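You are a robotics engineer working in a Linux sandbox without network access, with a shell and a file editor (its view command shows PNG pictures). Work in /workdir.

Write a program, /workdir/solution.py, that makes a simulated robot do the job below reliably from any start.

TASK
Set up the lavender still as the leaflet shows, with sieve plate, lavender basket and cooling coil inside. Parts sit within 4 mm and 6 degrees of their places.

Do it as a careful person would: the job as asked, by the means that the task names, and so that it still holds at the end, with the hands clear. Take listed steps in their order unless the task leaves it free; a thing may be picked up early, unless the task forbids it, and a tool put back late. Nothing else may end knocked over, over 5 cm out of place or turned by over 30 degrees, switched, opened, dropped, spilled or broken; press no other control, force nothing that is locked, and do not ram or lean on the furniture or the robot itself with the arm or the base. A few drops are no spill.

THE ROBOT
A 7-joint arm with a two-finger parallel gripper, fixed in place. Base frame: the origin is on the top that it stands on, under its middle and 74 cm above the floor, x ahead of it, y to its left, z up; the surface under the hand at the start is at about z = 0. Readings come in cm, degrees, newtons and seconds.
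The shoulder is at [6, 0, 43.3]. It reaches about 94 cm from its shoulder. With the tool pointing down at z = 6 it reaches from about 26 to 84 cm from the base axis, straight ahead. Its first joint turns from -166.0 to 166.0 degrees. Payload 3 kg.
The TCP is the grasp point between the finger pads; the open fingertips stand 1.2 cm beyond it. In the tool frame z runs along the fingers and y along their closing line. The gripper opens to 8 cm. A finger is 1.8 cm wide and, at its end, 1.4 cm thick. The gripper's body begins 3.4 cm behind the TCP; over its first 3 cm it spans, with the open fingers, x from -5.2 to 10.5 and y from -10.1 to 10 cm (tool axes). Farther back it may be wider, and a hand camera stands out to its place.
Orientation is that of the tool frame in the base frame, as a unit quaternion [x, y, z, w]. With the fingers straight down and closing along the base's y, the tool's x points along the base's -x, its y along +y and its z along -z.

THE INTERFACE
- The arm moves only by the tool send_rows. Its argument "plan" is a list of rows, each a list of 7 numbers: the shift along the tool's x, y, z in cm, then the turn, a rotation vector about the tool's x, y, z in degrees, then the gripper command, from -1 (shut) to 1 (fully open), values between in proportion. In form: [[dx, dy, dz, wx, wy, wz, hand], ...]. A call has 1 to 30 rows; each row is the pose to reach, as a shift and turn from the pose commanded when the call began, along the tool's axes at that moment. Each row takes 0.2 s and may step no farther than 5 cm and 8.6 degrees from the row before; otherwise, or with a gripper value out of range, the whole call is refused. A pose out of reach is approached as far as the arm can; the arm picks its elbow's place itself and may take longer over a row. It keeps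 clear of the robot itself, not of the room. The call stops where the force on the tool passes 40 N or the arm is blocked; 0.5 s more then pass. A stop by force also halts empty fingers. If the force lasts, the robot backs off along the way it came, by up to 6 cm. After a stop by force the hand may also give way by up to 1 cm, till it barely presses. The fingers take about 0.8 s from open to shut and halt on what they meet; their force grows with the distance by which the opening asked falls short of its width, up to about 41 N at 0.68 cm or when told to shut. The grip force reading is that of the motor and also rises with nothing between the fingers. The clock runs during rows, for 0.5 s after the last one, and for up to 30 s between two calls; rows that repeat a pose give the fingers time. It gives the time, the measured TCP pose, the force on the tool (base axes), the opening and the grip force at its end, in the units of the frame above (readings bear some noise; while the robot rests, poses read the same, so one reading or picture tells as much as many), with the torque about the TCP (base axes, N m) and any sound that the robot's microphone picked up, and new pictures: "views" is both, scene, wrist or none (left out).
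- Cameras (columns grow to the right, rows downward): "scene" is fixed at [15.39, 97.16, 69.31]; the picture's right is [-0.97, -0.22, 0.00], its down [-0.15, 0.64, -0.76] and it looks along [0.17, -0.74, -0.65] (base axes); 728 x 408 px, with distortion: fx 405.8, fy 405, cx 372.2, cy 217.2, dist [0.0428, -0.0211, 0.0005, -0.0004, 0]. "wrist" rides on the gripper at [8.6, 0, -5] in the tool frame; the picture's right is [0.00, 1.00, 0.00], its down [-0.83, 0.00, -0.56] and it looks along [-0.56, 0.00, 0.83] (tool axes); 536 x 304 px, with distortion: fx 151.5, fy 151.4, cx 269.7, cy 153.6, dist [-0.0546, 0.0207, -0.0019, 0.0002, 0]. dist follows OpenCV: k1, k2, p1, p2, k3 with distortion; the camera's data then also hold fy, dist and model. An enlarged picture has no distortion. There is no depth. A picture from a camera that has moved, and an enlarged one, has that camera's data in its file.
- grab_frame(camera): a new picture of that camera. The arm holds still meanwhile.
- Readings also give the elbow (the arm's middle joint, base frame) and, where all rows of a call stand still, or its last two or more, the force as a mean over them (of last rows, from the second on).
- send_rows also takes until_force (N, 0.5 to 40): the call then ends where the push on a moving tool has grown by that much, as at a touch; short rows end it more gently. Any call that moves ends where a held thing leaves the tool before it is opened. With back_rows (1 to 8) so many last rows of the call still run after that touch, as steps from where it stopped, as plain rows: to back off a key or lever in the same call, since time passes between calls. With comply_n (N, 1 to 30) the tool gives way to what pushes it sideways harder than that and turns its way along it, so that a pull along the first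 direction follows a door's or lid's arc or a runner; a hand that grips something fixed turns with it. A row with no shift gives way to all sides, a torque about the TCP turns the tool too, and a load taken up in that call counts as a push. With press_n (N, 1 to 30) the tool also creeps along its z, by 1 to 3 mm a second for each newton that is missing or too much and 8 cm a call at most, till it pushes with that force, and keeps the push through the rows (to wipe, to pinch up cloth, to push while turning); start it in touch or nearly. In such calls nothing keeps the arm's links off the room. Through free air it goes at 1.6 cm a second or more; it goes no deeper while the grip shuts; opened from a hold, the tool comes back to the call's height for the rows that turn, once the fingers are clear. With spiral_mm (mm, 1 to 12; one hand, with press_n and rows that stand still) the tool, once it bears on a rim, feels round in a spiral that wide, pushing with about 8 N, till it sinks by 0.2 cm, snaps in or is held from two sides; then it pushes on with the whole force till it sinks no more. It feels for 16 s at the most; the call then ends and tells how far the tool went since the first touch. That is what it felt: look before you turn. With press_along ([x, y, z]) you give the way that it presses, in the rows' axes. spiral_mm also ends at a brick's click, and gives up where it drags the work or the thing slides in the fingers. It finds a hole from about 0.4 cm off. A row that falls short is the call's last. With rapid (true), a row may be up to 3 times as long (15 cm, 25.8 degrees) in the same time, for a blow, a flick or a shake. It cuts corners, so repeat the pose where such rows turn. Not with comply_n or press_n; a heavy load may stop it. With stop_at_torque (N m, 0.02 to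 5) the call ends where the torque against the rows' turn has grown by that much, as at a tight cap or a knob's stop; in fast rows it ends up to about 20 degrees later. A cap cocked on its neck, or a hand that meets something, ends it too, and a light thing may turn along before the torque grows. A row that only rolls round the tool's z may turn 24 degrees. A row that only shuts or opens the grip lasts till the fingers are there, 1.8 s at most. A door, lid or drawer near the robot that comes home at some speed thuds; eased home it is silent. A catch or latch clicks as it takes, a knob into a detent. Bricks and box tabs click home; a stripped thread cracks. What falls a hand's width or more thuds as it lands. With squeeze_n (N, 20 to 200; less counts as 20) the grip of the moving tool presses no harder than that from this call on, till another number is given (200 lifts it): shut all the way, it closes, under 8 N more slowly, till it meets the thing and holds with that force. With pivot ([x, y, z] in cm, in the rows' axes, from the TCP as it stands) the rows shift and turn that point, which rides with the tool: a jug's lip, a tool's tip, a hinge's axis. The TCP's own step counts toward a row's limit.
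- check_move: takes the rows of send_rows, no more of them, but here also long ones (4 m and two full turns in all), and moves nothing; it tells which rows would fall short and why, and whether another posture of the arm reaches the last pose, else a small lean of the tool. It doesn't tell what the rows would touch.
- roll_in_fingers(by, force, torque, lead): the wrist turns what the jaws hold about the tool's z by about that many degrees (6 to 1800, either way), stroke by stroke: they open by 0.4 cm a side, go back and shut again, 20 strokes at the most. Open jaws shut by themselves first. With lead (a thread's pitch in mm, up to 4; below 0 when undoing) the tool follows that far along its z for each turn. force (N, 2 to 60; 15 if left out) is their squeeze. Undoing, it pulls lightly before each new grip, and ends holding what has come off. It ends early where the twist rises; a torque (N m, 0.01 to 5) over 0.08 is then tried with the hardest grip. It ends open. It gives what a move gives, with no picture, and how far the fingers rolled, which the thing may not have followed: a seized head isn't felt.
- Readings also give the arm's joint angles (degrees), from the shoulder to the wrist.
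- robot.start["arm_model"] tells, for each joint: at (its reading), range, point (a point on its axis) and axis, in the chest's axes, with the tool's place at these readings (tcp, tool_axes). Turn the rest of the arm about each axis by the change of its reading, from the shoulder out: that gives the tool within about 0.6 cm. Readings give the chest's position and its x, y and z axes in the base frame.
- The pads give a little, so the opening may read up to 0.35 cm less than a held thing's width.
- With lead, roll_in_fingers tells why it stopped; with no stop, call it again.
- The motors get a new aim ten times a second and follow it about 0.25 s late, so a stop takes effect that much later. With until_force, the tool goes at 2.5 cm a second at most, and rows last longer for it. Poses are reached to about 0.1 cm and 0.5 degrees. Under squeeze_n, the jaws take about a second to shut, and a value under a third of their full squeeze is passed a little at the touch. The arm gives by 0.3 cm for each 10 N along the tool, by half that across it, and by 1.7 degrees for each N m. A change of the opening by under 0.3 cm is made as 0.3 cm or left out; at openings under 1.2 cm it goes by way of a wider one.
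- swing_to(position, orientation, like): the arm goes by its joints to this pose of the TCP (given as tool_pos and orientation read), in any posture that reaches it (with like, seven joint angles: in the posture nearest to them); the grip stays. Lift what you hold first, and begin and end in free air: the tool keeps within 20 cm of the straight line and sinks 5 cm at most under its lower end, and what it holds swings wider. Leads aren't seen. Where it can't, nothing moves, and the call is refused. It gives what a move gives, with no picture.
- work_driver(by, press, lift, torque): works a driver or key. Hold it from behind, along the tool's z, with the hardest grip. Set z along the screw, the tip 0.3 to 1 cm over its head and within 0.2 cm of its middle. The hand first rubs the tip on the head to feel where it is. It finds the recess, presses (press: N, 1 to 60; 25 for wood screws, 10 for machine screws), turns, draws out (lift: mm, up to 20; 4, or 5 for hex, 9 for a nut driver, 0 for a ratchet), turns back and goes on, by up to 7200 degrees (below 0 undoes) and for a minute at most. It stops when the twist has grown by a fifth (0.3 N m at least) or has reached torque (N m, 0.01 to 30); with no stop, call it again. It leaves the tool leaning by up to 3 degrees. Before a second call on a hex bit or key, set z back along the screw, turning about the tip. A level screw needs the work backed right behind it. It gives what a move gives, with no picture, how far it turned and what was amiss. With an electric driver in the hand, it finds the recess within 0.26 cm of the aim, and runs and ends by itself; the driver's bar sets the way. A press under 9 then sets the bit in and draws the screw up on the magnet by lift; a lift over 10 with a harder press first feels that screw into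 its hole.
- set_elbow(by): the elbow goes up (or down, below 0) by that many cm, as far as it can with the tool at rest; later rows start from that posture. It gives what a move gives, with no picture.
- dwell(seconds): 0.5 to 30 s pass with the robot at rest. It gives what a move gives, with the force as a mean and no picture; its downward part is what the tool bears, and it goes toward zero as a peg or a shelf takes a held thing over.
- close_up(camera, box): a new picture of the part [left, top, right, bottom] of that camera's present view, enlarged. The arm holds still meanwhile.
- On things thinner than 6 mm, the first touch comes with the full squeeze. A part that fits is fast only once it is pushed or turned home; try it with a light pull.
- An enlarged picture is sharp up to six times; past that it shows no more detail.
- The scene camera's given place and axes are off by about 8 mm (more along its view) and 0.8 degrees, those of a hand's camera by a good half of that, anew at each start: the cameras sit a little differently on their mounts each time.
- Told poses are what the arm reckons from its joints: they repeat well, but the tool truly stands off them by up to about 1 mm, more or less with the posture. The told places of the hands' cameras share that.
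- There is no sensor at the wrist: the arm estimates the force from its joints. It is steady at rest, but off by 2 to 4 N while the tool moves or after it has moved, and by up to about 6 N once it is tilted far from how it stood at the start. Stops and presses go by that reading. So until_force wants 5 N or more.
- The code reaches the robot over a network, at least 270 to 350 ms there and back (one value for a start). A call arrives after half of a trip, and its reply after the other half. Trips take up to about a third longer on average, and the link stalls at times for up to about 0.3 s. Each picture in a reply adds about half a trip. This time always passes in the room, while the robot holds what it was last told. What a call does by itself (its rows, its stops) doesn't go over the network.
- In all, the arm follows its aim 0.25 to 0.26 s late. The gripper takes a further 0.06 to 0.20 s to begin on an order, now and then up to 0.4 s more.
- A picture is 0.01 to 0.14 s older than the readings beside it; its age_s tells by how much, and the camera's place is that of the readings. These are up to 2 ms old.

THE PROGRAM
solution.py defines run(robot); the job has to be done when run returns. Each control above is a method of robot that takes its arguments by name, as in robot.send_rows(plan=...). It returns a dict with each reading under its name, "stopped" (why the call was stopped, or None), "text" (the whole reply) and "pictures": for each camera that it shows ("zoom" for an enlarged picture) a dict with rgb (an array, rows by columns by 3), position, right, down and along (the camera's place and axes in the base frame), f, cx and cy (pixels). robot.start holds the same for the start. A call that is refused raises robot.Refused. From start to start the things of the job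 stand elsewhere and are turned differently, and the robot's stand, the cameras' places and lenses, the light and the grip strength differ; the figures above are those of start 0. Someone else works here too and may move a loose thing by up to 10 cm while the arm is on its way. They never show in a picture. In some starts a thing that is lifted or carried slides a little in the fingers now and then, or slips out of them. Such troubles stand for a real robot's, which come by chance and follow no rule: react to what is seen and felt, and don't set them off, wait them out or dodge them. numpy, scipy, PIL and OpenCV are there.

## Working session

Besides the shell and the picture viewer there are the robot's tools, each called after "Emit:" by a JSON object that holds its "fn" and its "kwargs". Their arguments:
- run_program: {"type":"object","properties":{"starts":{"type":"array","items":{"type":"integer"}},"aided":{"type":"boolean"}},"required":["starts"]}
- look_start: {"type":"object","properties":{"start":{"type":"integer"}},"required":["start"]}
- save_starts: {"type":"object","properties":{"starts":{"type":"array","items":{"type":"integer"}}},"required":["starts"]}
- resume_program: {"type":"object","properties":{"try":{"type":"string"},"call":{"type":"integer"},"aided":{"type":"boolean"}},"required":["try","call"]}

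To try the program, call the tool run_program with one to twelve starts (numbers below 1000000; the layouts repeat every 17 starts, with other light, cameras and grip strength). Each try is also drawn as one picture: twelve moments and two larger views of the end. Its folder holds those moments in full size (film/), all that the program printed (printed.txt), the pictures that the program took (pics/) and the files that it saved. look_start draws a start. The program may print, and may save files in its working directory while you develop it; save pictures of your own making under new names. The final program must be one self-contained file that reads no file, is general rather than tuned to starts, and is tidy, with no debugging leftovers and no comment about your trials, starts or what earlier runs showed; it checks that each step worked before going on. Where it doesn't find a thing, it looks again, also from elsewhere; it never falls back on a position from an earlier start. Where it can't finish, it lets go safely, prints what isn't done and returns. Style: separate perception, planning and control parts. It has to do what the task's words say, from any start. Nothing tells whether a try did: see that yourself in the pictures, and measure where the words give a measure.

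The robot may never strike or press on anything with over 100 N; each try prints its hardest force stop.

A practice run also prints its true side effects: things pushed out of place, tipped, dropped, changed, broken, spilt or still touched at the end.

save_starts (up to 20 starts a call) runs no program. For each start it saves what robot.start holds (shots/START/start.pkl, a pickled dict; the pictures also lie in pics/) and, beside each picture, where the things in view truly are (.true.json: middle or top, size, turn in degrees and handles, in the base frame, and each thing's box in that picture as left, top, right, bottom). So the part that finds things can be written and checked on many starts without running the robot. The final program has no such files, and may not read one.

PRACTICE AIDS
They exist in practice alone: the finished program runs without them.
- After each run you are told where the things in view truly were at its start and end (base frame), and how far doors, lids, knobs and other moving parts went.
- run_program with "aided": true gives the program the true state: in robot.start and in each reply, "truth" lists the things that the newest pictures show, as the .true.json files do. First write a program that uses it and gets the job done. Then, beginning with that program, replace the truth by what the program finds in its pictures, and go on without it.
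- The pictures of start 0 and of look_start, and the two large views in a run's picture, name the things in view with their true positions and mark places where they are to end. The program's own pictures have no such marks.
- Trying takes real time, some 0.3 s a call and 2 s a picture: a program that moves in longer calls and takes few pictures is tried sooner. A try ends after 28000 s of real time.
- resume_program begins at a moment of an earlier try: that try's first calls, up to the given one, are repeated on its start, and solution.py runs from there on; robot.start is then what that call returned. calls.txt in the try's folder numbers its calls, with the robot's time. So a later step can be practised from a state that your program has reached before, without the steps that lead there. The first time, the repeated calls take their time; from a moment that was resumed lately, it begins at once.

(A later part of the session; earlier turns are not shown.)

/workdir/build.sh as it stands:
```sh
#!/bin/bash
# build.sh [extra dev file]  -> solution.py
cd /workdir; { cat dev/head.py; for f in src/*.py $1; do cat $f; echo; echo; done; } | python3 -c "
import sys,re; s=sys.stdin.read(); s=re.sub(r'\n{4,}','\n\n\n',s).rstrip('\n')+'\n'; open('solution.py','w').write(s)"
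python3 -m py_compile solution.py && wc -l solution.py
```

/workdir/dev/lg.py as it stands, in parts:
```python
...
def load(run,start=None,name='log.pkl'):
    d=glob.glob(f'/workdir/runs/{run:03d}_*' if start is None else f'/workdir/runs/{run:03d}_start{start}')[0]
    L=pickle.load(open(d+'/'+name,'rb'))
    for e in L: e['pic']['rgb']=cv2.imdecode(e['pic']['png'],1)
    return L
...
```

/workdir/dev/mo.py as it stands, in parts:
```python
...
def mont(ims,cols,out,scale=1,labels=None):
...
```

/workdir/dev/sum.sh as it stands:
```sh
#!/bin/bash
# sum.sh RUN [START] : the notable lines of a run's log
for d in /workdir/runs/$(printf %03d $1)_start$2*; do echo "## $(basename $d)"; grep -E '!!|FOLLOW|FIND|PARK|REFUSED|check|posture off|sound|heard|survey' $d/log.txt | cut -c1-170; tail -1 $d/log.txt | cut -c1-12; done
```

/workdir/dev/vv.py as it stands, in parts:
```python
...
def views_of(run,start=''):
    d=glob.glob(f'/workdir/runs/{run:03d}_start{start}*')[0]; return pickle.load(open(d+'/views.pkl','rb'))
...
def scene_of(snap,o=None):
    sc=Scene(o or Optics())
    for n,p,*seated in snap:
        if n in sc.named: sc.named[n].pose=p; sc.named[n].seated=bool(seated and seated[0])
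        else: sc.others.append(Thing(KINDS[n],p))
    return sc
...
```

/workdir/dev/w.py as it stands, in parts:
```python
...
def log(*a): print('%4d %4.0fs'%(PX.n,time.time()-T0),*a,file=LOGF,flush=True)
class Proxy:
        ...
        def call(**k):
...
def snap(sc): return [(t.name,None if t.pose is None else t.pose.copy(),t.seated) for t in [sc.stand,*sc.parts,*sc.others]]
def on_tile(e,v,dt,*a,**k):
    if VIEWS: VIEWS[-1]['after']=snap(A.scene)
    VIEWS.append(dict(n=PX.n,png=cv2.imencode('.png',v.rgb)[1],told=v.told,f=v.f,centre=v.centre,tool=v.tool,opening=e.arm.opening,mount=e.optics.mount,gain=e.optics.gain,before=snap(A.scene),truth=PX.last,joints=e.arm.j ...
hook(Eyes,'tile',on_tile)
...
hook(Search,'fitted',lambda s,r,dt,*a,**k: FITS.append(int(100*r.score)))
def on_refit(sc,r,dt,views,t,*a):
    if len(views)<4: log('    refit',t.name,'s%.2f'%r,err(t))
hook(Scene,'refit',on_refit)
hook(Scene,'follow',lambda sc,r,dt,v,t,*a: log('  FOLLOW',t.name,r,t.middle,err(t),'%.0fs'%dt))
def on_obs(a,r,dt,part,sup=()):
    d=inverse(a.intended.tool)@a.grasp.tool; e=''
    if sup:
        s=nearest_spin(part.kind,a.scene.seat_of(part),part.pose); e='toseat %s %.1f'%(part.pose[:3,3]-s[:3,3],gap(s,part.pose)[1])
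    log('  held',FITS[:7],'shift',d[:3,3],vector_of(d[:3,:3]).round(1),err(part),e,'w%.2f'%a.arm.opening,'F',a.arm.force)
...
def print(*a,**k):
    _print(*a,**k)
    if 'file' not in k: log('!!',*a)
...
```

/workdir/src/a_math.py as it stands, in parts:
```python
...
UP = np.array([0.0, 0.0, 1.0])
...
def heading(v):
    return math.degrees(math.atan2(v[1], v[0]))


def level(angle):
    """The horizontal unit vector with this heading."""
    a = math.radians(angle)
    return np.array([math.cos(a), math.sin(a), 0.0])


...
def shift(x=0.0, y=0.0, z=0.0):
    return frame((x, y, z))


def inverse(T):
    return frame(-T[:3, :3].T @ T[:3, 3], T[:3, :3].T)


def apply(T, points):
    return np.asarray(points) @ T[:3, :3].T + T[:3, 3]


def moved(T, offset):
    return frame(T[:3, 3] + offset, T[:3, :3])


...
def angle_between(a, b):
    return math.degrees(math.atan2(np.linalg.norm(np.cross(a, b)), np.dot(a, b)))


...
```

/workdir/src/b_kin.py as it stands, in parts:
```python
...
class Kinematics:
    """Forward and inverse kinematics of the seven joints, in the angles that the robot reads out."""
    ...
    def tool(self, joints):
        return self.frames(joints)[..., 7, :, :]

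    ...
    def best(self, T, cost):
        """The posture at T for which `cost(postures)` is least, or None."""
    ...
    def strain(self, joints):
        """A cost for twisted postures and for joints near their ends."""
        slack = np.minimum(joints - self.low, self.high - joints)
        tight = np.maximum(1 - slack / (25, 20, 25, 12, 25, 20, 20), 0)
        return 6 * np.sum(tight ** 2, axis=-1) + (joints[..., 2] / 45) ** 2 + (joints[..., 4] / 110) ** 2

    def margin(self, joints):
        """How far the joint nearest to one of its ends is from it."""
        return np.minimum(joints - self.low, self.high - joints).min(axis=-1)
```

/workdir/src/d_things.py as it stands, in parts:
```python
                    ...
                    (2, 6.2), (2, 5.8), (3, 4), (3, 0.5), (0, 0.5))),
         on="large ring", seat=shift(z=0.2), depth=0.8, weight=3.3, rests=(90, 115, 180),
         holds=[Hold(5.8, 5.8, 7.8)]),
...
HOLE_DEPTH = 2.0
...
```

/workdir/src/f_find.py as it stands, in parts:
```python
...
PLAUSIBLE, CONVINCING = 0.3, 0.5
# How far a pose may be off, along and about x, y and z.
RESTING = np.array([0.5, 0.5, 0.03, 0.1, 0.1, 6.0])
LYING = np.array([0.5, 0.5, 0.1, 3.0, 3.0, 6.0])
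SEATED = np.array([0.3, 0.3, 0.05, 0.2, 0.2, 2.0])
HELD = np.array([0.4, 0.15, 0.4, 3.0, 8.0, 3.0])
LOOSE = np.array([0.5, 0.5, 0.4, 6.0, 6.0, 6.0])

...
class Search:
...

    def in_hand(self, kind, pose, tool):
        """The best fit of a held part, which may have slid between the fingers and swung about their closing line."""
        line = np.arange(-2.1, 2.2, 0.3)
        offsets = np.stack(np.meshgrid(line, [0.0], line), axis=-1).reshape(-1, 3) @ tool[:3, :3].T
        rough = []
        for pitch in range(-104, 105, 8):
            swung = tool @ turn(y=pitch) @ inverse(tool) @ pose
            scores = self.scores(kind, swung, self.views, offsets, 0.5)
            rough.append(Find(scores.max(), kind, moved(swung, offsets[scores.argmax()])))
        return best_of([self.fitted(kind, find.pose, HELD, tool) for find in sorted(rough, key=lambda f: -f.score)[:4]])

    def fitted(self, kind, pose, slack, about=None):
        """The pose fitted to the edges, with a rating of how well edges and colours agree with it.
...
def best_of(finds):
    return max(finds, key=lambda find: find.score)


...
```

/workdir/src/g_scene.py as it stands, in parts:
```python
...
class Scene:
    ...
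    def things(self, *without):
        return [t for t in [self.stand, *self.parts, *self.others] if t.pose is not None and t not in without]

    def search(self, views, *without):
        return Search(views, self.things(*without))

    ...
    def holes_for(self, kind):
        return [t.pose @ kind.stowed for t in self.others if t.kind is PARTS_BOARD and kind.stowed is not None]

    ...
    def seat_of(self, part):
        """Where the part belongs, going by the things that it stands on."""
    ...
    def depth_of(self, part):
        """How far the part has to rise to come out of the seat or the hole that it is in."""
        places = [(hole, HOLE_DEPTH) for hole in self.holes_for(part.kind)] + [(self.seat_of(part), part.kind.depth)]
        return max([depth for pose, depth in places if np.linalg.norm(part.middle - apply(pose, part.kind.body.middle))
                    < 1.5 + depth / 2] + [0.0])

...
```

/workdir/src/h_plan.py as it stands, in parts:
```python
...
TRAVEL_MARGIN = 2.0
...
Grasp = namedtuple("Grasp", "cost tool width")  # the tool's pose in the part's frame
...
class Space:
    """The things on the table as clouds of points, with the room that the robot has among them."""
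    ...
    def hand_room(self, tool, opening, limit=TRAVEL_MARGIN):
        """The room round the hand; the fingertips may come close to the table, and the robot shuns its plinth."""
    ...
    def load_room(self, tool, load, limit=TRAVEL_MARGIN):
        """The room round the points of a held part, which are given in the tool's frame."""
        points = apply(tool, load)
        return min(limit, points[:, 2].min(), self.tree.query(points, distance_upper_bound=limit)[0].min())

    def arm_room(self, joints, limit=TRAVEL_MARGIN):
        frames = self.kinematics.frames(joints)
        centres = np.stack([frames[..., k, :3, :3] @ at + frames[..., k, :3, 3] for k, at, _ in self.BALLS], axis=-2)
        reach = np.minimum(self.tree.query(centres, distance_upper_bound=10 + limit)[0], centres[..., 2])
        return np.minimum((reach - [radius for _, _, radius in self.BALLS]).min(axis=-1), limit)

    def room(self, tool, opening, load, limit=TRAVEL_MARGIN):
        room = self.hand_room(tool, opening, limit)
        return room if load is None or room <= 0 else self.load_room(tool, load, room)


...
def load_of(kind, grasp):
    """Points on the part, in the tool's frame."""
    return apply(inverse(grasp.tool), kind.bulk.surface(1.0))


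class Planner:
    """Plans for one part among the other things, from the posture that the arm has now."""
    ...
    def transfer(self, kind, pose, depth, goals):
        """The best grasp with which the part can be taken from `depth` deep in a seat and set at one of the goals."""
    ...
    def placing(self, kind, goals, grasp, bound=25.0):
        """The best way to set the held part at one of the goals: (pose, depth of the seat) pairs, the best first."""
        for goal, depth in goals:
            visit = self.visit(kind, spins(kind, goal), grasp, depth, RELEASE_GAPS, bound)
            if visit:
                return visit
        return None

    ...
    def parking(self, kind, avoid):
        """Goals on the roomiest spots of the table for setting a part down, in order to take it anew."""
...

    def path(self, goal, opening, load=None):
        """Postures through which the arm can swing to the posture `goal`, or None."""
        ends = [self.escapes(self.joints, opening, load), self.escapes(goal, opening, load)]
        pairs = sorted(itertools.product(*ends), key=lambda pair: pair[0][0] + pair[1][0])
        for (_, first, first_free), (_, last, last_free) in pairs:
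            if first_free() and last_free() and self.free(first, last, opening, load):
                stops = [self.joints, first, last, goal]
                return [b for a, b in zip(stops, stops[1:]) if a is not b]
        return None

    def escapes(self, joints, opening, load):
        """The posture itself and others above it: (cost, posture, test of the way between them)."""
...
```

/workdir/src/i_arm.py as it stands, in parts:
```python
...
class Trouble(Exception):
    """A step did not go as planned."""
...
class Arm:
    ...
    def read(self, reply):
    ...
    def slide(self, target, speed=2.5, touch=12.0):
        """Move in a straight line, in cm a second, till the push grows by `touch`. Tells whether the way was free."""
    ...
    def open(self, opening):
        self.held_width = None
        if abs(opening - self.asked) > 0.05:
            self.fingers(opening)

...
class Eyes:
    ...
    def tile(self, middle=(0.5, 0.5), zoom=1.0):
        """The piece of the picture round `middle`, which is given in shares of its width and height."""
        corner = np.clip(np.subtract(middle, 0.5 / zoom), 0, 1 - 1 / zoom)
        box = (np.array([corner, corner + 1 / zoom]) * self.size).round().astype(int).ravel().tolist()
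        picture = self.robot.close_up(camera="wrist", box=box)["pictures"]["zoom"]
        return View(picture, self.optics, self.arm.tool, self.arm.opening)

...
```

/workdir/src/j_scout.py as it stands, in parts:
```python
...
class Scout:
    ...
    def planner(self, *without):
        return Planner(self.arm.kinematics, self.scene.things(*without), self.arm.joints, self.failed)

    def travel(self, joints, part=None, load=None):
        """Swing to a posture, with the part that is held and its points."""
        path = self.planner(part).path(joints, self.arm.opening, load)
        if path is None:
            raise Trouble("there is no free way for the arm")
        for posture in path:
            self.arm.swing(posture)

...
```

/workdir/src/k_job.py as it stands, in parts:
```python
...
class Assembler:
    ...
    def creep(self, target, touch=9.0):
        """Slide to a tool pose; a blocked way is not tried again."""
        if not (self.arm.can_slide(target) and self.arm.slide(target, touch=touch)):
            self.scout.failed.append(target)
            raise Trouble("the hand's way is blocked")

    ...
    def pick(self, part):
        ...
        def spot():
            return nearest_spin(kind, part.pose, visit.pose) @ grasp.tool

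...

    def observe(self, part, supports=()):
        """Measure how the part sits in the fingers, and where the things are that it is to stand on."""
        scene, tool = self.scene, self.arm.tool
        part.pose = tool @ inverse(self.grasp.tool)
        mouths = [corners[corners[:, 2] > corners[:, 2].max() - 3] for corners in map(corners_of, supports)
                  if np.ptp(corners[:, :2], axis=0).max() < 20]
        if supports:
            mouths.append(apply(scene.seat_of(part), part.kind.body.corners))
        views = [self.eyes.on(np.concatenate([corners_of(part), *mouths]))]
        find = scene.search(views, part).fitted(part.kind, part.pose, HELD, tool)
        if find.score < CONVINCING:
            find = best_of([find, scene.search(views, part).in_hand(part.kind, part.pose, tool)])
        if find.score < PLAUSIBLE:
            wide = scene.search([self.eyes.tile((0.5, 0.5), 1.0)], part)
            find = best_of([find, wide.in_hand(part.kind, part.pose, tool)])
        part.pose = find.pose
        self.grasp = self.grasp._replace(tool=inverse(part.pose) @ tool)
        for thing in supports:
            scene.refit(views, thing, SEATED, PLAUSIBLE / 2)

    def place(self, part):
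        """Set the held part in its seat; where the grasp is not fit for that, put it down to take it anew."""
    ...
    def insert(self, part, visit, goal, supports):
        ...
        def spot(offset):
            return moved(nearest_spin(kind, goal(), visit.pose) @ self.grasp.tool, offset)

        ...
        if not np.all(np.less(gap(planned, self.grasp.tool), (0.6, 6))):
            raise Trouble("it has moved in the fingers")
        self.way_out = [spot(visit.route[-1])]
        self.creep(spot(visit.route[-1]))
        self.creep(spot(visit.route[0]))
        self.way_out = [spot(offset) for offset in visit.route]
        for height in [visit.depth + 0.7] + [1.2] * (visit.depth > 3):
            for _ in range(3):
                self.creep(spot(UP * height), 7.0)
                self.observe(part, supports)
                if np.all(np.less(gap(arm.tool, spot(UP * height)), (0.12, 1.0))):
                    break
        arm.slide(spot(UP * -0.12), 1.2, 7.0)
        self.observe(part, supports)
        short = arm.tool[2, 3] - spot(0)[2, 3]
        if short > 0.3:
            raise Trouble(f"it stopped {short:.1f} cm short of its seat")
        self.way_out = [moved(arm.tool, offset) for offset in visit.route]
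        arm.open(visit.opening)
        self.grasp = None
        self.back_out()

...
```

View /workdir/v/a.png

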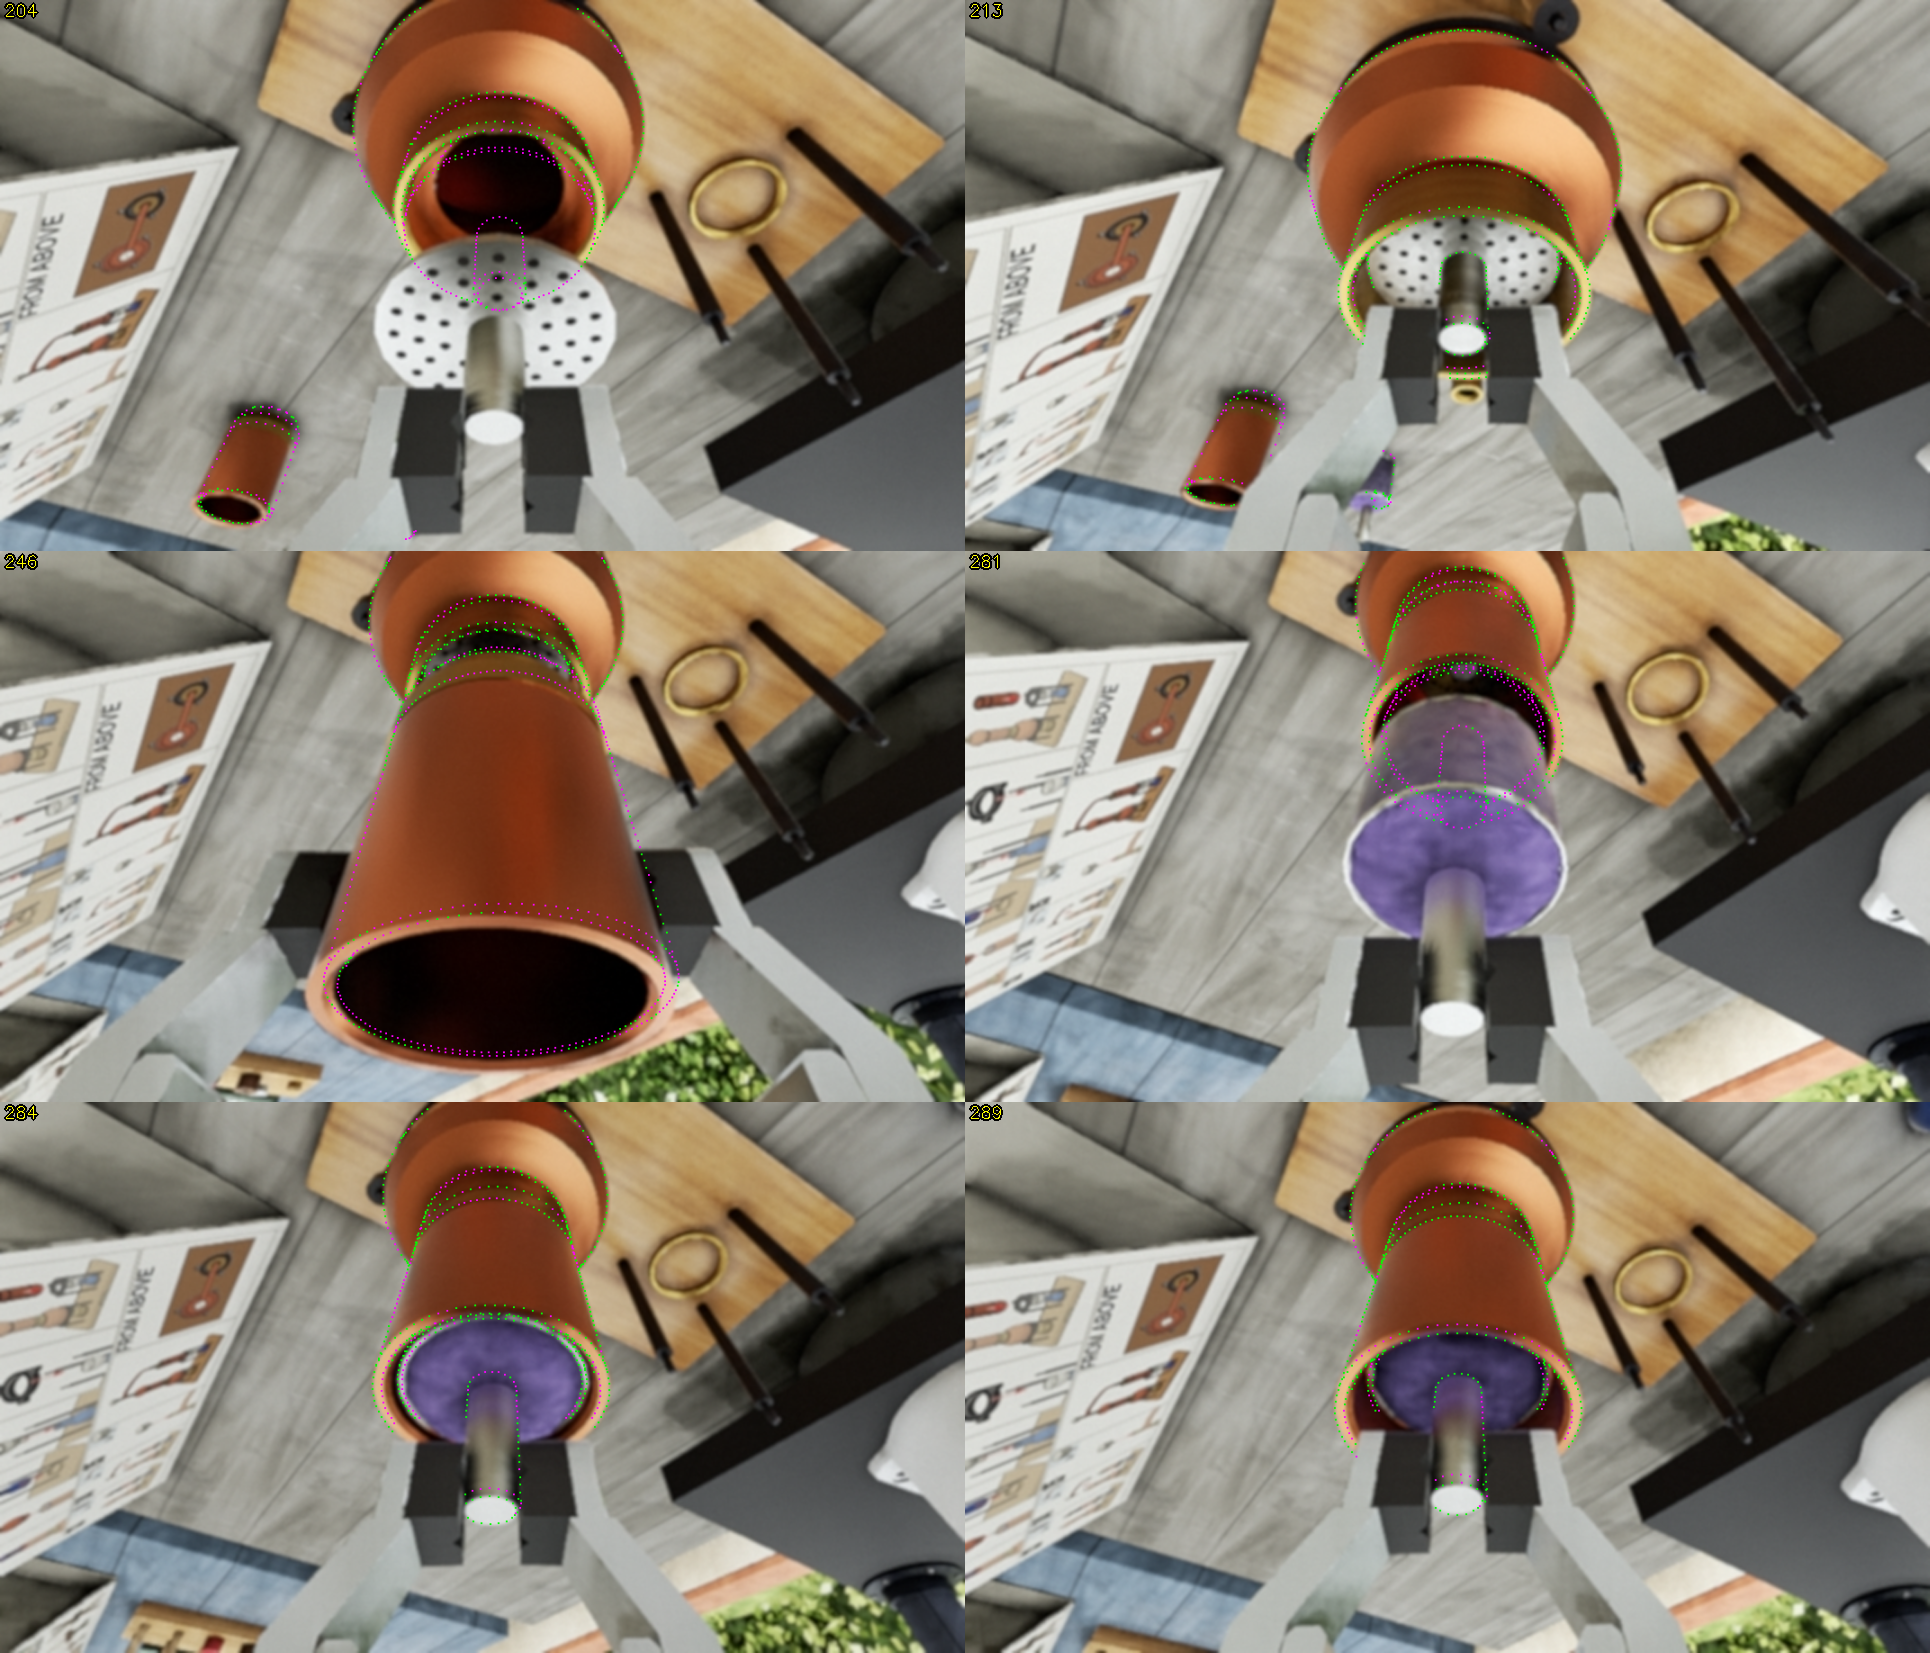

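```bash
cd /workdir && sed -n '/===== blue/,$p' runs/017_start10/log.txt | grep -v 'refit.*0.0/0$' | cut -c1-200 | head -7; cat > dev/t.py <<'E'
from vv import *
V=views_of(17); e=V[-1]; sc=scene_of(e['after']); K=Kinematics(pickle.load(open('/workdir/shots/0/start.pkl','rb')))
part=sc.named['blue flask']; g=Grasp(0,inverse(part.pose)@e['tool'],2.3); P=Planner(K,sc.things(part),e['joints']); load=load_of(part.kind,g)
v=P.placing(part.kind,[(sc.seat_of(part),0.8)],g); print(v.cost,v.route,v.joints,e['joints'])
for q in (e['joints'],v.joints):
    T=K.tool(q); print(T[:3,3],P.space.hand_room(T,2.3,5),P.space.load_room(T,load,5),P.space.arm_room(q,5))
    E=P.escapes(q,2.3,load); print(len(E),[(round(c),t()) for c,_,t in E])
E
cd dev; OMP_NUM_THREADS=1 python3 t.py
```

```text
 324  362s ===== blue flask
 324  367s  plan blue flask c13.9(6.9 5.8) grasp [0.   0.   5.54] w 2.3 tilts 8 8 open 4.3 3.5 depth 0.0 0.8 6s
 341  384s   held [39, 30, 30, 33, 30] shift [-0.03  0.11  0.09] [ 1.5  0.6 -0.2] err[-0.15  0.14  0.14] tilt 1.5/1  w2.18 F [-0.2 -0.6 -1.7]
 341  384s  insert blue flask c6.2 [26.16  7.18  2.25] tilt 7 [ 48.   2.  -7. 165. 143. -11. -78.]
 341  385s !! blue flask: there is no free way for the arm
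 342  387s   held [39, 32, 32, 29, 33] shift [-0.03  0.17  0.09] [ 2.2  0.4 -0.3] err[-0.15  0.14  0.13] tilt 2.1/1  w2.18 F [-0.2 -0.6 -1.7]
 342  387s  insert blue flask c6.2 [26.16  7.18  2.25] tilt 8 [ 48.   2.  -7. 165. 143. -11. -78.]
5.598153485228261 [array([0. , 0. , 3.8]), array([ 0. ,  0. , 10.8])] [  -8.06    3.82    6.24  163.98 -144.86  -13.16   48.  ] [ -18.4   20.6  -35.2  159.8 -137.1  -14.9  -55.4]
[ 20.06 -12.29  13.6 ] 2.4 2.9061897733985673 5.0
19 [(0, True), (5, True), (14, False), (7, True), (18, True), (19, True), (24, True), (25, True), (30, True), (33, True), (37, True), (38, True), (43, False), (42, True), (47, True), (48, True), (53, True), (52, True), (57, True)]
[25.98  7.19 18.51] 2.286173963546753 2.252255179975467 5.0
18 [(0, True), (6, False), (11, False), (6, True), (11, False), (24, False), (26, False), (31, False), (33, False), (38, False), (38, False), (43, False), (43, False), (47, False), (48, False), (53, False), (53, False), (58, False)]
```

```bash
cd /workdir && python3 - <<'E'
p='/workdir/src/h_plan.py'; s=open(p).read()
a=s.index('    def path(')
s=s[:a].rstrip()+'''


class Router:
    """Finds ways for the arm through free air, from its present posture, with the points of a held part if any."""

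    SWEEP = np.array([0.6, 0.6, 0.3, 0.5, 0.25, 0.25, 0.12])  # about how far a degree of each joint moves the hand
    STRIDE = np.array([10, 12, 10, 7, 20, 14, 25])

    def __init__(self, space, joints, opening, load):
        self.space, self.kinematics, self.joints, self.opening, self.load = space, space.kinematics, joints, opening, load
        self.tool = self.kinematics.tool(joints)
        self.room_here = space.room(self.tool, opening, load)

    def path(self, goal):
        """Postures through which the arm can swing to the posture `goal`, or None."""
        if self.free(self.joints, goal):
            return [goal]
        free = functools.lru_cache(None)(lambda first, last: self.free(np.array(first), np.array(last)))
        ends = [self.escapes(self.joints), self.escapes(goal)]
        for (_, first), (_, last) in sorted(itertools.product(*ends), key=lambda pair: pair[0][0] + pair[1][0]):
            stops = [tuple(posture) for posture in (self.joints, first, last, goal)]
            if free(*stops[:2]) and free(*stops[2:]) and free(*stops[1:3]):
                return self.shortened([self.joints, first, last, goal])
        return self.detour(goal)

    def escapes(self, joints):
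        """The posture itself and others above it, with their costs."""
        tool, found = self.kinematics.tool(joints), [(0.0, joints)]
        outward = level(heading(tool[:3, 3] - self.kinematics.shoulder))
        for rise, out in itertools.product((0, 5, 10, 16, 23, 32, 42), (0, -9, 9, -20, 18)):
            if (rise or out) and tool[2, 3] + rise < 62:
                other = self.kinematics.best(moved(tool, rise * UP + out * outward), lambda q: (
                    self.kinematics.strain(q) + np.sum(((q - joints) / 40) ** 2, axis=-1)))
                if other is not None and self.kinematics.margin(other) > 3:
                    found.append((rise + abs(out) / 2 + np.abs(other - joints).max() / 20, other))
        return found

    def detour(self, goal, rounds=900):
        """Grow random chains of postures from both ends, favouring high ones, till two of them can be joined."""
        random = np.random.default_rng(0)
        trees = [[self.joints]], [[goal]]
        for k in range(rounds):
            own, other = trees[k % 2], trees[1 - k % 2]
            heights = np.minimum(self.kinematics.tool(np.array([chain[-1] for chain in own]))[:, 2, 3], 50)
            chain = own[np.argmax(heights + random.gumbel(size=len(own)) * 6)]
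            posture = np.clip(chain[-1] + random.normal(size=7) * self.STRIDE * random.uniform(0.3, 1.3),
                              self.kinematics.low + 4, self.kinematics.high - 4)
            if self.free(chain[-1], posture):
                own.append(chain + [posture])
                for near in sorted(other, key=lambda end: np.abs(end[-1] - posture) @ self.SWEEP)[:2]:
                    if self.free(posture, near[-1]):
                        return self.shortened((own[-1] + near[::-1])[::-1 if k % 2 else 1])
        return None

    def shortened(self, stops):
        """The stops after the first, without those that can be skipped."""
        if len(stops) == 1:
            return []
        k = next(k for k in range(len(stops) - 1, 0, -1) if k == 1 or self.free(stops[0], stops[k]))
        return [stops[k]] * bool(np.any(stops[k] != stops[0])) + self.shortened(stops[k:])

    def free(self, first, last):
        """Whether the joints can go straight from one posture to the other; less room will do near a tight start."""
        count = int(np.abs(last - first) @ self.SWEEP / 1.2) + 2
        joints = np.linspace(first, last, count)
        tools = self.kinematics.tool(joints)
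        gone = np.linalg.norm(tools[:, :3, 3] - self.tool[:3, 3], axis=1)
        needed = np.minimum(TRAVEL_MARGIN, self.room_here - 0.2 + gone / 8) - 0.01
        order = sorted(range(count), key=lambda k: (k % 8 > 0, k % 2))
        return bool(np.all(tools[:, 2, 2] < 0.4)
                    and all(self.space.room(tools[k], self.opening, self.load) >= needed[k] for k in order)
                    and np.all(self.space.arm_room(joints) >= needed - 1.0))
'''
open(p,'w').write(s)
p='/workdir/src/j_scout.py'; s=open(p).read()
s=s.replace('''        path = self.planner(part).path(joints, self.arm.opening, load)
''','''        space = Space(self.arm.kinematics, self.scene.things(part))
        path = Router(space, self.arm.joints, self.arm.opening, load).path(joints)
''')
open(p,'w').write(s)
p='/workdir/src/d_things.py'; s=open(p).read()
s=s.replace('on="large ring", seat=shift(z=0.2)','on="large ring", seat=shift(z=0.12)')
open(p,'w').write(s)
E
cat > dev/p1.py <<'E'
from vv import *
START=pickle.load(open('/workdir/shots/0/start.pkl','rb'))
def world(s):
    sc=scene_of(pickle.load(open(f'/workdir/dev/w{s}.pkl','rb'))['things'])
    if s==1: sc.named['funnel'].pose=shift(18,-78.8)
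    return sc
def tilt_of(T): return angle_between(T[:3,2],-UP)
if __name__=='__main__':
  K=Kinematics(START)
  for s in map(int,sys.argv[1:]):
    sc=world(s); q=np.array(START['joint angles'],float); out=[]; T0=time.time()
    for part in sc.parts:
      for attempt in range(3):
        t0=time.time(); k=part.kind; g=sc.seat_of(part); depth=sc.depth_of(part); P=Planner(K,sc.things(part),q); tag=''
        plan=P.transfer(k,part.pose,depth,[(g,k.depth)])
        if plan is None: tag='PARK '; plan=P.transfer(k,part.pose,depth,[(h,HOLE_DEPTH) for h in sc.holes_for(k)]+P.parking(k,part.middle))
        t1=time.time()
        if plan is None: out.append(k.name+' NOPLAN'); part.pose=g; break
        a=Router(Space(K,sc.things()),q,8,None).path(plan.pick.joints)
        b=Router(Space(K,sc.things(part)),plan.pick.joints,plan.grasp.width,load_of(k,plan.grasp)).path(plan.place.joints)
        q=plan.place.joints; part.pose=plan.place.pose
        if tag or not a or not b or plan.cost>6 or time.time()-t0>8: out.append('%s%s c%.0f(%.0f %.0f) t%.0f,%.0f p%s%s %.0f+%.0fs'%(tag,k.name.split()[-1][:6],plan.cost,plan.pick.cost,plan.place.cost,tilt_of(plan.pick.pose@plan.grasp.tool),tilt_of(plan.place.pose@plan.grasp.tool),len(a) if a else 'NONE',len(b) if b else 'NONE',t1-t0,time.time()-t1))
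        if not tag: break
    print(s,'%.0fs'%(time.time()-T0),' | '.join(out),flush=True)
E
cd dev; export OMP_NUM_THREADS=1; (timeout 570 python3 p1.py 0 1 2 3 4 5 6 7 8 > /tmp/p_a.txt 2>&1 &) ; timeout 570 python3 p1.py 10 9 11 12 13 14 15 16 > /tmp/p_b.txt 2>&1; sleep 5; cat /tmp/p_a.txt /tmp/p_b.txt
```

```text
0 36s PARK burner c4(2 1) t40,40 p13 3+0s | flask c7(1 6) t8,8 p12 2+0s | ring c7(2 3) t8,8 p11 2+0s | PARK coil c7(0 1) t4,4 p11 4+0s | neck c8(2 5) t22,22 p11 2+0s
1 20s 
2 34s PARK flask c3(2 1) t30,30 p11 5+0s | flask c8(1 7) t8,8 p12 3+1s | PARK funnel c11(5 2) t16,16 p22 3+0s | ring c7(4 0) t30,30 p11 1+0s | PARK coil c8(4 1) t24,26 p21 5+0s
3 23s flask c11(5 6) t8,8 p12 3+0s | ring c7(1 3) t15,15 p12 3+0s | cooling coil NOPLAN
4 17s flask c7(1 6) t8,8 p12 2+0s | ring c6(1 3) t8,8 p22 1+0s
5 18s flask c16(9 6) t15,15 p12 4+0s | ring c6(2 2) t15,15 p22 2+0s
6 36s PARK flask c3(1 1) t30,30 p21 4+0s | flask c16(1 14) t15,15 p11 3+0s | funnel c8(1 5) t8,8 p13 3+0s | ring c6(2 3) t8,8 p11 1+0s | neck c9(4 3) t40,40 p32 2+0s
10 26s plate c6(1 5) t8,8 p11 2+0s | flask c14(4 8) t15,15 p24 5+1s | funnel c7(1 5) t8,8 p34 3+1s | ring c7(1 4) t8,8 pNONE3 1+2s | neck c9(7 0) t37,37 p22 0+0s
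9 27s flask c8(1 7) t8,8 p12 2+0s | funnel c7(3 3) t8,8 p13 1+0s | ring c7(2 4) t8,8 p11 3+0s | coil c6(3 1) t15,75 p21 3+0s | neck c7(2 4) t22,22 p11 1+0s
11 26s flask c7(1 6) t8,8 p12 2+0s | ring c7(2 3) t8,8 p22 2+0s | neck c15(4 6) t48,48 p12 2+0s
12 23s flask c9(1 6) t15,15 p11 4+0s | ring c9(3 4) t8,8 p12 1+0s | cooling coil NOPLAN
13 29s flask c16(6 8) t15,15 p13 5+0s | funnel c8(3 3) t8,8 p12 3+0s | ring c6(2 3) t8,8 p12 2+0s | neck c7(2 5) t22,22 p11 1+0s
14 27s ring c7(4 1) t15,15 p21 0+0s | flask c8(1 6) t8,8 p12 2+0s | ring c9(4 3) t8,8 p12 4+0s | PARK coil c8(1 1) t11,11 p21 5+0s
15 22s flask c6(1 5) t8,8 p13 2+0s | ring c8(2 3) t8,8 p11 2+0s | coil c8(5 1) t36,50 p21 2+0s | neck c6(2 4) t22,22 p11 1+0s
16 24s flask c8(1 6) t15,15 p12 3+0s
```

```bash
cd /workdir && cat > dev/top.py <<'E'
from p1 import *
def top(sc,c,R=28,s=8):
    im=np.full((2*R*s,2*R*s,3),255,np.uint8)
    px=lambda P:np.stack([(c[1]-P[...,1]+R)*s,(c[0]-P[...,0]+R)*s],-1).astype(np.int32)
    for t in sorted(sc.things(),key=lambda t:t.kind.bulk.bounds[1][2]):
        for sh in t.kind.bulk.shapes:
            P=apply(t.pose@sh.at,sh.corners); cv2.polylines(im,[cv2.convexHull(px(P))],True,(0,0,255) if 'coil' in t.name else (90,90,90),1)
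        cv2.putText(im,t.name.split()[-1],tuple(map(int,px(t.middle))),0,.4,(255,0,0),1)
    cv2.line(im,tuple(map(int,px(np.array(c)))),tuple(map(int,px(np.array(c)*.85))),(0,160,0),1)
    return im
if __name__=='__main__':
    ims=[]
    for s in map(int,sys.argv[1:]):
        sc=world(s); c=sc.named['cooling coil'].middle; print(s,c); ims.append(top(sc,c))
    mont(ims,3,'/workdir/v/a.png',1,sys.argv[1:])
E
cd dev; OMP_NUM_THREADS=1 python3 top.py 3 12 0
```

```text
3 [52.2  -8.4   2.21]
12 [49.37 -0.5   2.22]
0 [ 51.8  -10.61   2.22]
```

View /workdir/v/a.png

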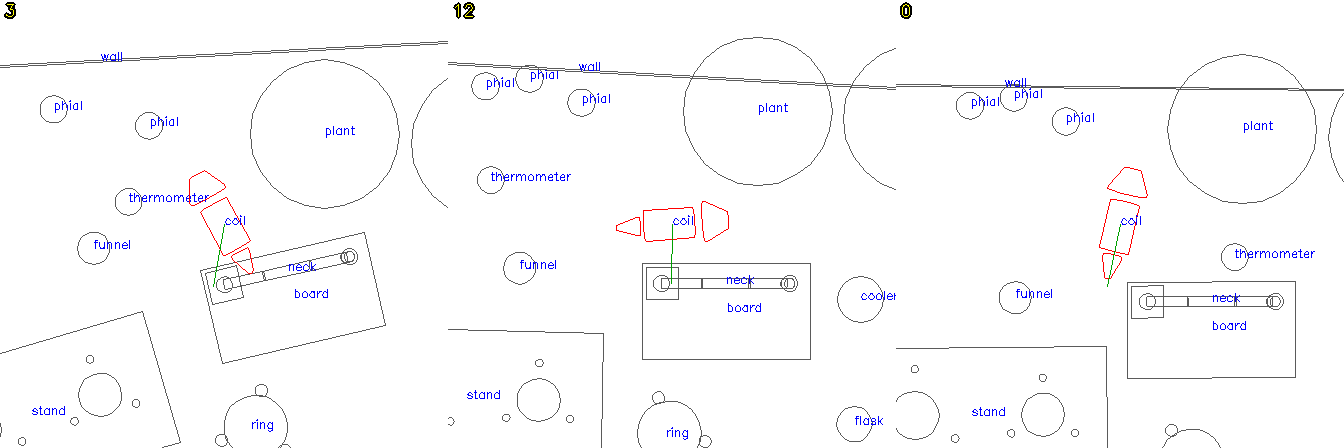

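```bash
cd /workdir && tail -2 /tmp/p_a.txt
python3 - <<'E'
p='/workdir/src/f_find.py'; s=open(p).read()
s=s.replace('''RESTING = np.array([0.5, 0.5, 0.03, 0.1, 0.1, 6.0])''','''RESTING = np.array([0.5, 0.5, 0.003, 0.02, 0.02, 6.0])''')
s=s.replace('''HELD = np.array([0.4, 0.15, 0.4, 3.0, 8.0, 3.0])
''','''FIXED = np.full(6, 1e-4)
SLID = np.array([0.4, 0.15, 0.4, 0.01, 0.01, 0.01])
HELD = np.array([0.4, 0.15, 0.4, 3.0, 8.0, 3.0])
''')
s=s.replace('''    def in_hand(self, kind, pose, tool):
        """The best fit of a held part, which may have slid between the fingers and swung about their closing line."""
''','''    def in_hand(self, kind, pose, tool, expected):
        """The fit of a held part that assumes the least movement in the fingers, if it rates nearly as the best."""
        finds = [self.fitted(kind, pose, slack, tool) for slack in (FIXED, SLID, HELD)]
        if best_of(finds).score < expected:
            finds.append(self.swung(kind, pose, tool))
        return next(find for find in finds if find.score >= 0.87 * best_of(finds).score)

    def swung(self, kind, pose, tool):
        """The best fit of a held part that may have slid far between the fingers and swung about their closing line."""
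''')
open(p,'w').write(s)
p='/workdir/src/k_job.py'; s=open(p).read()
a=s.index("        find = scene.search(views, part).fitted("); b=s.index("        part.pose = find.pose")
s=s[:a]+'''        find = scene.search(views, part).in_hand(part.kind, part.pose, tool, expected)
        if find.score < min(expected, PLAUSIBLE):
            wide = scene.search([self.eyes.tile()], part).swung(part.kind, part.pose, tool)
            find = best_of([find, wide])
'''+s[b:]
s=s.replace('def observe(self, part, supports=()):','def observe(self, part, supports=(), expected=0.4):')
s=s.replace('''                self.creep(spot(UP * height), 7.0)
                self.observe(part, supports)
''','''                self.creep(spot(UP * height))
                self.observe(part, supports, 0.0)
''')
s=s.replace('''        arm.slide(spot(UP * -0.12), 1.2, 7.0)
        self.observe(part, supports)
        short = arm.tool[2, 3] - spot(0)[2, 3]
        if short > 0.3:
            raise Trouble(f"it stopped {short:.1f} cm short of its seat")
''','''        for push in (8.0, 14.0):
            arm.slide(spot(UP * -0.1), 1.2, push)
            self.observe(part, supports, 0.0)
            short = arm.tool[2, 3] - spot(0)[2, 3]
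            if short < 0.25:
                break
        else:
            raise Trouble(f"it stopped {short:.1f} cm short of its seat")
''')
open(p,'w').write(s)
p='/workdir/dev/w.py'; s=open(p).read()
s=s.replace("    if VIEWS: VIEWS[-1]['after']=snap(A.scene)\n    VIEWS.append","    if VIEWS: VIEWS[-1].setdefault('after',snap(A.scene))\n    VIEWS.append")
s=s.replace("        if VIEWS: VIEWS[-1]['after']=snap(A.scene)\n        pickle","        if VIEWS: VIEWS[-1].setdefault('after',snap(A.scene))\n        pickle")
s=s.replace("def on_obs(a,r,dt,part,sup=()):\n","def on_obs(a,r,dt,part,sup=(),*x):\n    VIEWS[-1].update(after=snap(a.scene),held=part.name)\n")
s=s.replace("    if len(views)<4: log(","    VIEWS[-1].setdefault('refit',[]).append((t.name,t.pose.copy(),r))\n    if len(views)<4: log(")
s=s.replace("def on_refit(sc,r,dt,views,t,*a):","def on_refit(sc,r,dt,views,t,*a):")
open(p,'w').write(s)
E
./build.sh dev/w.py
```

```text
7 28s flask c13(6 5) t15,15 p12 4+0s | neck c11(4 4) t48,48 p11 1+0s
8 30s burner c8(3 3) t40,40 p12 3+0s | plate c7(1 5) t22,22 p11 2+0s | flask c11(4 7) t8,8 p12 6+0s | ring c6(1 3) t8,8 p21 2+0s | neck c8(2 5) t22,22 p12 1+0s
2074 solution.py
```

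Emit:
{"fn": "run_program", "kwargs": {"starts": [7,4], "aided": true}}

```text
start 7: the program ran to its end; ended at 136 s after 75 calls; force stops 0; side effects: none; picture: runs/018_start7/film.png
truly, at the start (base frame, cm): still stand middle [28.9, -14.6, 6.7], turned -134.0 degrees; spirit burner middle [64.3, 8.6, 2.3], turned -145.0 degrees; large ring middle [46.8, 4.4, 0.5], turned -138.0 degrees; boiler middle [58.1, -3.1, 3.9], turned -137.0 degrees; sieve plate middle [31.9, 18.9, 1.2], turned 172.0 degrees; short column middle [57.6, 14.3, 3.8], turned 116.0 degrees; lavender basket middle [26.6, 6.7, 3.6], turned 35.0 degrees; onion dome middle [45.5, 30.3, 3.5], turned 149.0 degrees; funnel middle [33.7, -39.5, 1.8], turned -178.0 degrees; small ring middle [7.1, -31.0, 0.5], turned -170.0 degrees; tall cooler middle [-8.8, -29.2, 5.0], turned -113.0 degrees; cooling coil middle [41.1, -37.0, 2.2], turned 129.0 degrees; swan neck middle [17.3, -50.5, 5.7], turned -121.0 degrees; thermometer middle [-16.1, -41.5, 1.4], turned -38.0 degrees; leaflet middle [72.2, -13.5, 13.3], turned -133.0 degrees; oil phial middle [52.7, -41.4, 4.0], turned -129.0 degrees
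truly, at the end (base frame, cm): still stand middle [28.9, -14.6, 6.7], turned -134.0 degrees; spirit burner middle [64.3, 8.6, 2.3], turned -145.0 degrees; large ring middle [46.8, 4.4, 0.5], turned -138.0 degrees; boiler middle [58.1, -3.1, 3.9], turned -137.0 degrees; sieve plate middle [31.9, 18.9, 1.2], turned 172.0 degrees; short column middle [57.6, 14.3, 3.8], turned 116.0 degrees; lavender basket middle [26.6, 6.7, 3.6], turned 35.0 degrees; onion dome middle [45.5, 30.3, 3.5], turned 149.0 degrees; funnel middle [33.7, -39.5, 1.8], turned -178.0 degrees; small ring middle [7.1, -31.0, 0.5], turned -170.0 degrees; tall cooler middle [-8.8, -29.2, 5.0], turned -113.0 degrees; cooling coil middle [41.1, -37.0, 2.2], turned 129.0 degrees; swan neck middle [17.3, -50.5, 5.7], turned -121.0 degrees; thermometer middle [-16.1, -41.5, 1.4], turned -38.0 degrees; leaflet middle [72.2, -13.5, 13.3], turned -133.0 degrees
Stopped: there is no free way for the arm
Not done: ['spirit burner', 'large ring', 'boiler', 'sieve plate', 'short column', 'lavender basket', 'onion dome', 'blue flask', 'funnel', 'small ring', 'tall cooler', 'cooling coil', 'swan neck', 'thermometer']

start 4: the program ran to its end; ended at 487 s after 330 calls; force stops 0; side effects: none; picture: runs/018_start4/film.png
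truly, at the start (base frame, cm): still stand middle [41.0, -5.7, 6.7], turned 169.0 degrees; spirit burner middle [16.1, 31.6, 2.3], turned -142.0 degrees; large ring middle [23.4, 18.0, 0.5], turned -87.0 degrees; boiler middle [41.6, 19.3, 3.9], turned -75.0 degrees; sieve plate middle [21.3, 53.4, 1.2], turned 36.0 degrees; short column middle [40.2, 36.1, 3.8], turned 30.0 degrees; lavender basket middle [26.3, 30.5, 3.6], turned -95.0 degrees; onion dome middle [37.6, 53.2, 3.5], turned 164.0 degrees; funnel middle [26.2, -40.6, 1.8], turned 127.0 degrees; small ring middle [16.5, -26.8, 0.5], turned -55.0 degrees; tall cooler middle [31.2, -50.1, 5.0], turned 36.0 degrees; cooling coil middle [35.0, -25.0, 7.0], turned -90.0 degrees; swan neck middle [42.0, -32.0, 5.7], turned -90.0 degrees; thermometer middle [47.0, -30.2, 1.4], turned -88.0 degrees; leaflet middle [61.3, 31.6, 13.3], turned -90.0 degrees; oil phial middle [66.5, -2.0, 4.0], turned -84.0 degrees
truly, at the end (base frame, cm): still stand middle [41.0, -5.7, 6.7], turned 169.0 degrees; spirit burner middle [47.8, -7.0, 4.5], turned 88.0 degrees; large ring middle [47.7, -7.7, 8.5], turned 169.0 degrees; boiler middle [47.9, -7.0, 12.0], turned -115.0 degrees; short column middle [47.9, -7.1, 18.6], turned -31.0 degrees; onion dome middle [48.0, -7.1, 24.8], turned 94.0 degrees; blue flask middle [32.1, -4.0, 4.8], turned 137.0 degrees; funnel middle [26.2, -40.6, 1.8], turned 127.0 degrees; small ring middle [16.5, -26.8, 0.5], turned -55.0 degrees; tall cooler middle [31.2, -50.1, 5.0], turned 36.0 degrees; cooling coil middle [35.0, -25.0, 7.0], turned -90.0 degrees; swan neck middle [42.0, -32.0, 5.7], turned -90.0 degrees; parts board middle [38.5, -32.0, 2.9], turned -90.0 degrees; oil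 phial middle [64.5, -14.0, 4.0], turned -70.0 degrees; oil phial middle [66.5, -2.0, 4.0], turned -84.0 degrees; oil phial middle [67.5, -7.5, 4.0], turned -104.0 degrees
blue flask: it has not stayed in its seat
blue flask: there is no way to take it
blue flask: there is no way to take it
blue flask: there is no way to take it
blue flask: there is no way to take it
blue flask: there is no way to take it
blue flask: there is no way to take it
Stopped: the blue flask could not be seated
Not done: ['blue flask', 'funnel', 'small ring', 'tall cooler', 'cooling coil', 'swan neck', 'thermometer']
```

```bash
cd /workdir; ls runs | tail -4; cat runs/018_start7/log.txt | cut -c1-150 | tail -8; sed -n '/===== blue/,$p' runs/018_start4/log.txt | grep -v 'refit.*0.0/0$' | cut -c1-200 | head -24
```

```text
016_start10
017_start10
018_start4
018_start7
  32   91s   posture off [-7.6  -0.01  7.5  -0.05  0.6   0.06 -0.4 ]
  75  145s !! Stopped: there is no free way for the arm
  75  145s !! Not done: ['spirit burner', 'large ring', 'boiler', 'sieve plate', 'short column', 'lavender basket', 'onion dome', 'blue flask', 'funne
 272  302s ===== blue flask
 272  304s  plan blue flask c7.0(0.5 6.2) grasp [0.   0.   4.64] w 2.3 tilts 8 8 open 4.3 3.5 depth 0.0 0.8 2s
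 288  318s   held [25, 46, 47] shift [-0.08 -0.11  0.22] [ 0.  0. -0.] err[ 0.11 -0.24  0.21] tilt 0.3/0  w2.30 F [ 0.4  1.2 -1.4]
 288  318s  insert blue flask c6.2 [32.25 -4.    2.24] tilt 8 [   1.    9.    6.  156.  146.  -12. -100.]
 290  321s REFUSED swing_to it found no way there; nothing moved
 294  326s REFUSED swing_to it found no way there; nothing moved
 297  330s     refit stand s0.55 err[ 0.08 -0.03  0.13] tilt 0.1/0 yaw0.2
 297  330s   held [34, 49, 49, 54] shift [-0.02 -0.04  0.22] [ 0.  0. -0.] err[ 0.19 -0.06  0.21] tilt 0.4/0 toseat [ 0.05  0.08 10.98] 0.3 w2.30 F [0.  0.4 0.3]
 304  338s     refit stand s0.48 err[ 0.08 -0.05  0.13] tilt 0.1/0 yaw0.1
 304  338s   held [22, 26, 26, 47, 17] shift [-0.09 -0.01  0.25] [ 0.  0. -0.] err[ 0.1  -0.08  0.16] tilt 0.1/0 toseat [-0.04  0.08  1.56] 0.2 w2.30 F [-0.8  0.   1.6]
 305  341s   stop send_rows stopped in row 7: touch; t [-0.2, -0.1, 1.8] [32.32, -4.13, 6.83]
 306  342s     refit stand s0.35 err[ 0.08 -0.01  0.15] tilt 0.1/0 yaw0.2
 306  342s   held [18, 26, 24, 34, 8] shift [-0.26 -0.01 -0.07] [ 0.  0. -0.] err[ 0.02  0.03 -0.12] tilt 0.3/0 toseat [-0.13  0.07 -0.13] 0.4 w2.30 F [-0.2 -0.1  1.8]
 310  348s     refit stand s0.58 err[ 0.09 -0.01  0.09] tilt 0.1/0 yaw0.2
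 310  348s     refit blue flask s0.29 err[-0.02  0.11 -0.21] tilt 9.7/0
 310  348s !! blue flask: it has not stayed in its seat
 310  348s  FIND blue flask
 322  359s   FOLLOW blue flask True [32.09 -4.1   4.45] err[-0.02 -0.06 -0.36] tilt 1.5/0 0s
 322  361s  plan blue flask c14.7(8.5 5.8) grasp [0.   0.   4.64] w 2.3 tilts 7 8 open 4.3 3.5 depth 0.8 0.8 2s
 327  367s   posture off [-7.03  0.37  9.    0.91 -6.72 -0.53  8.4 ]
 330  369s     refit blue flask s0.26 err[-0.02 -0.06 -0.36] tilt 1.5/0
 330  369s   FOLLOW blue flask True [33.26 -5.01  2.6 ] err[ 1.16 -1.01 -2.2 ] tilt 0.0/0 0s
 330  373s !! blue flask: there is no way to take it
 330  377s !! blue flask: there is no way to take it
```

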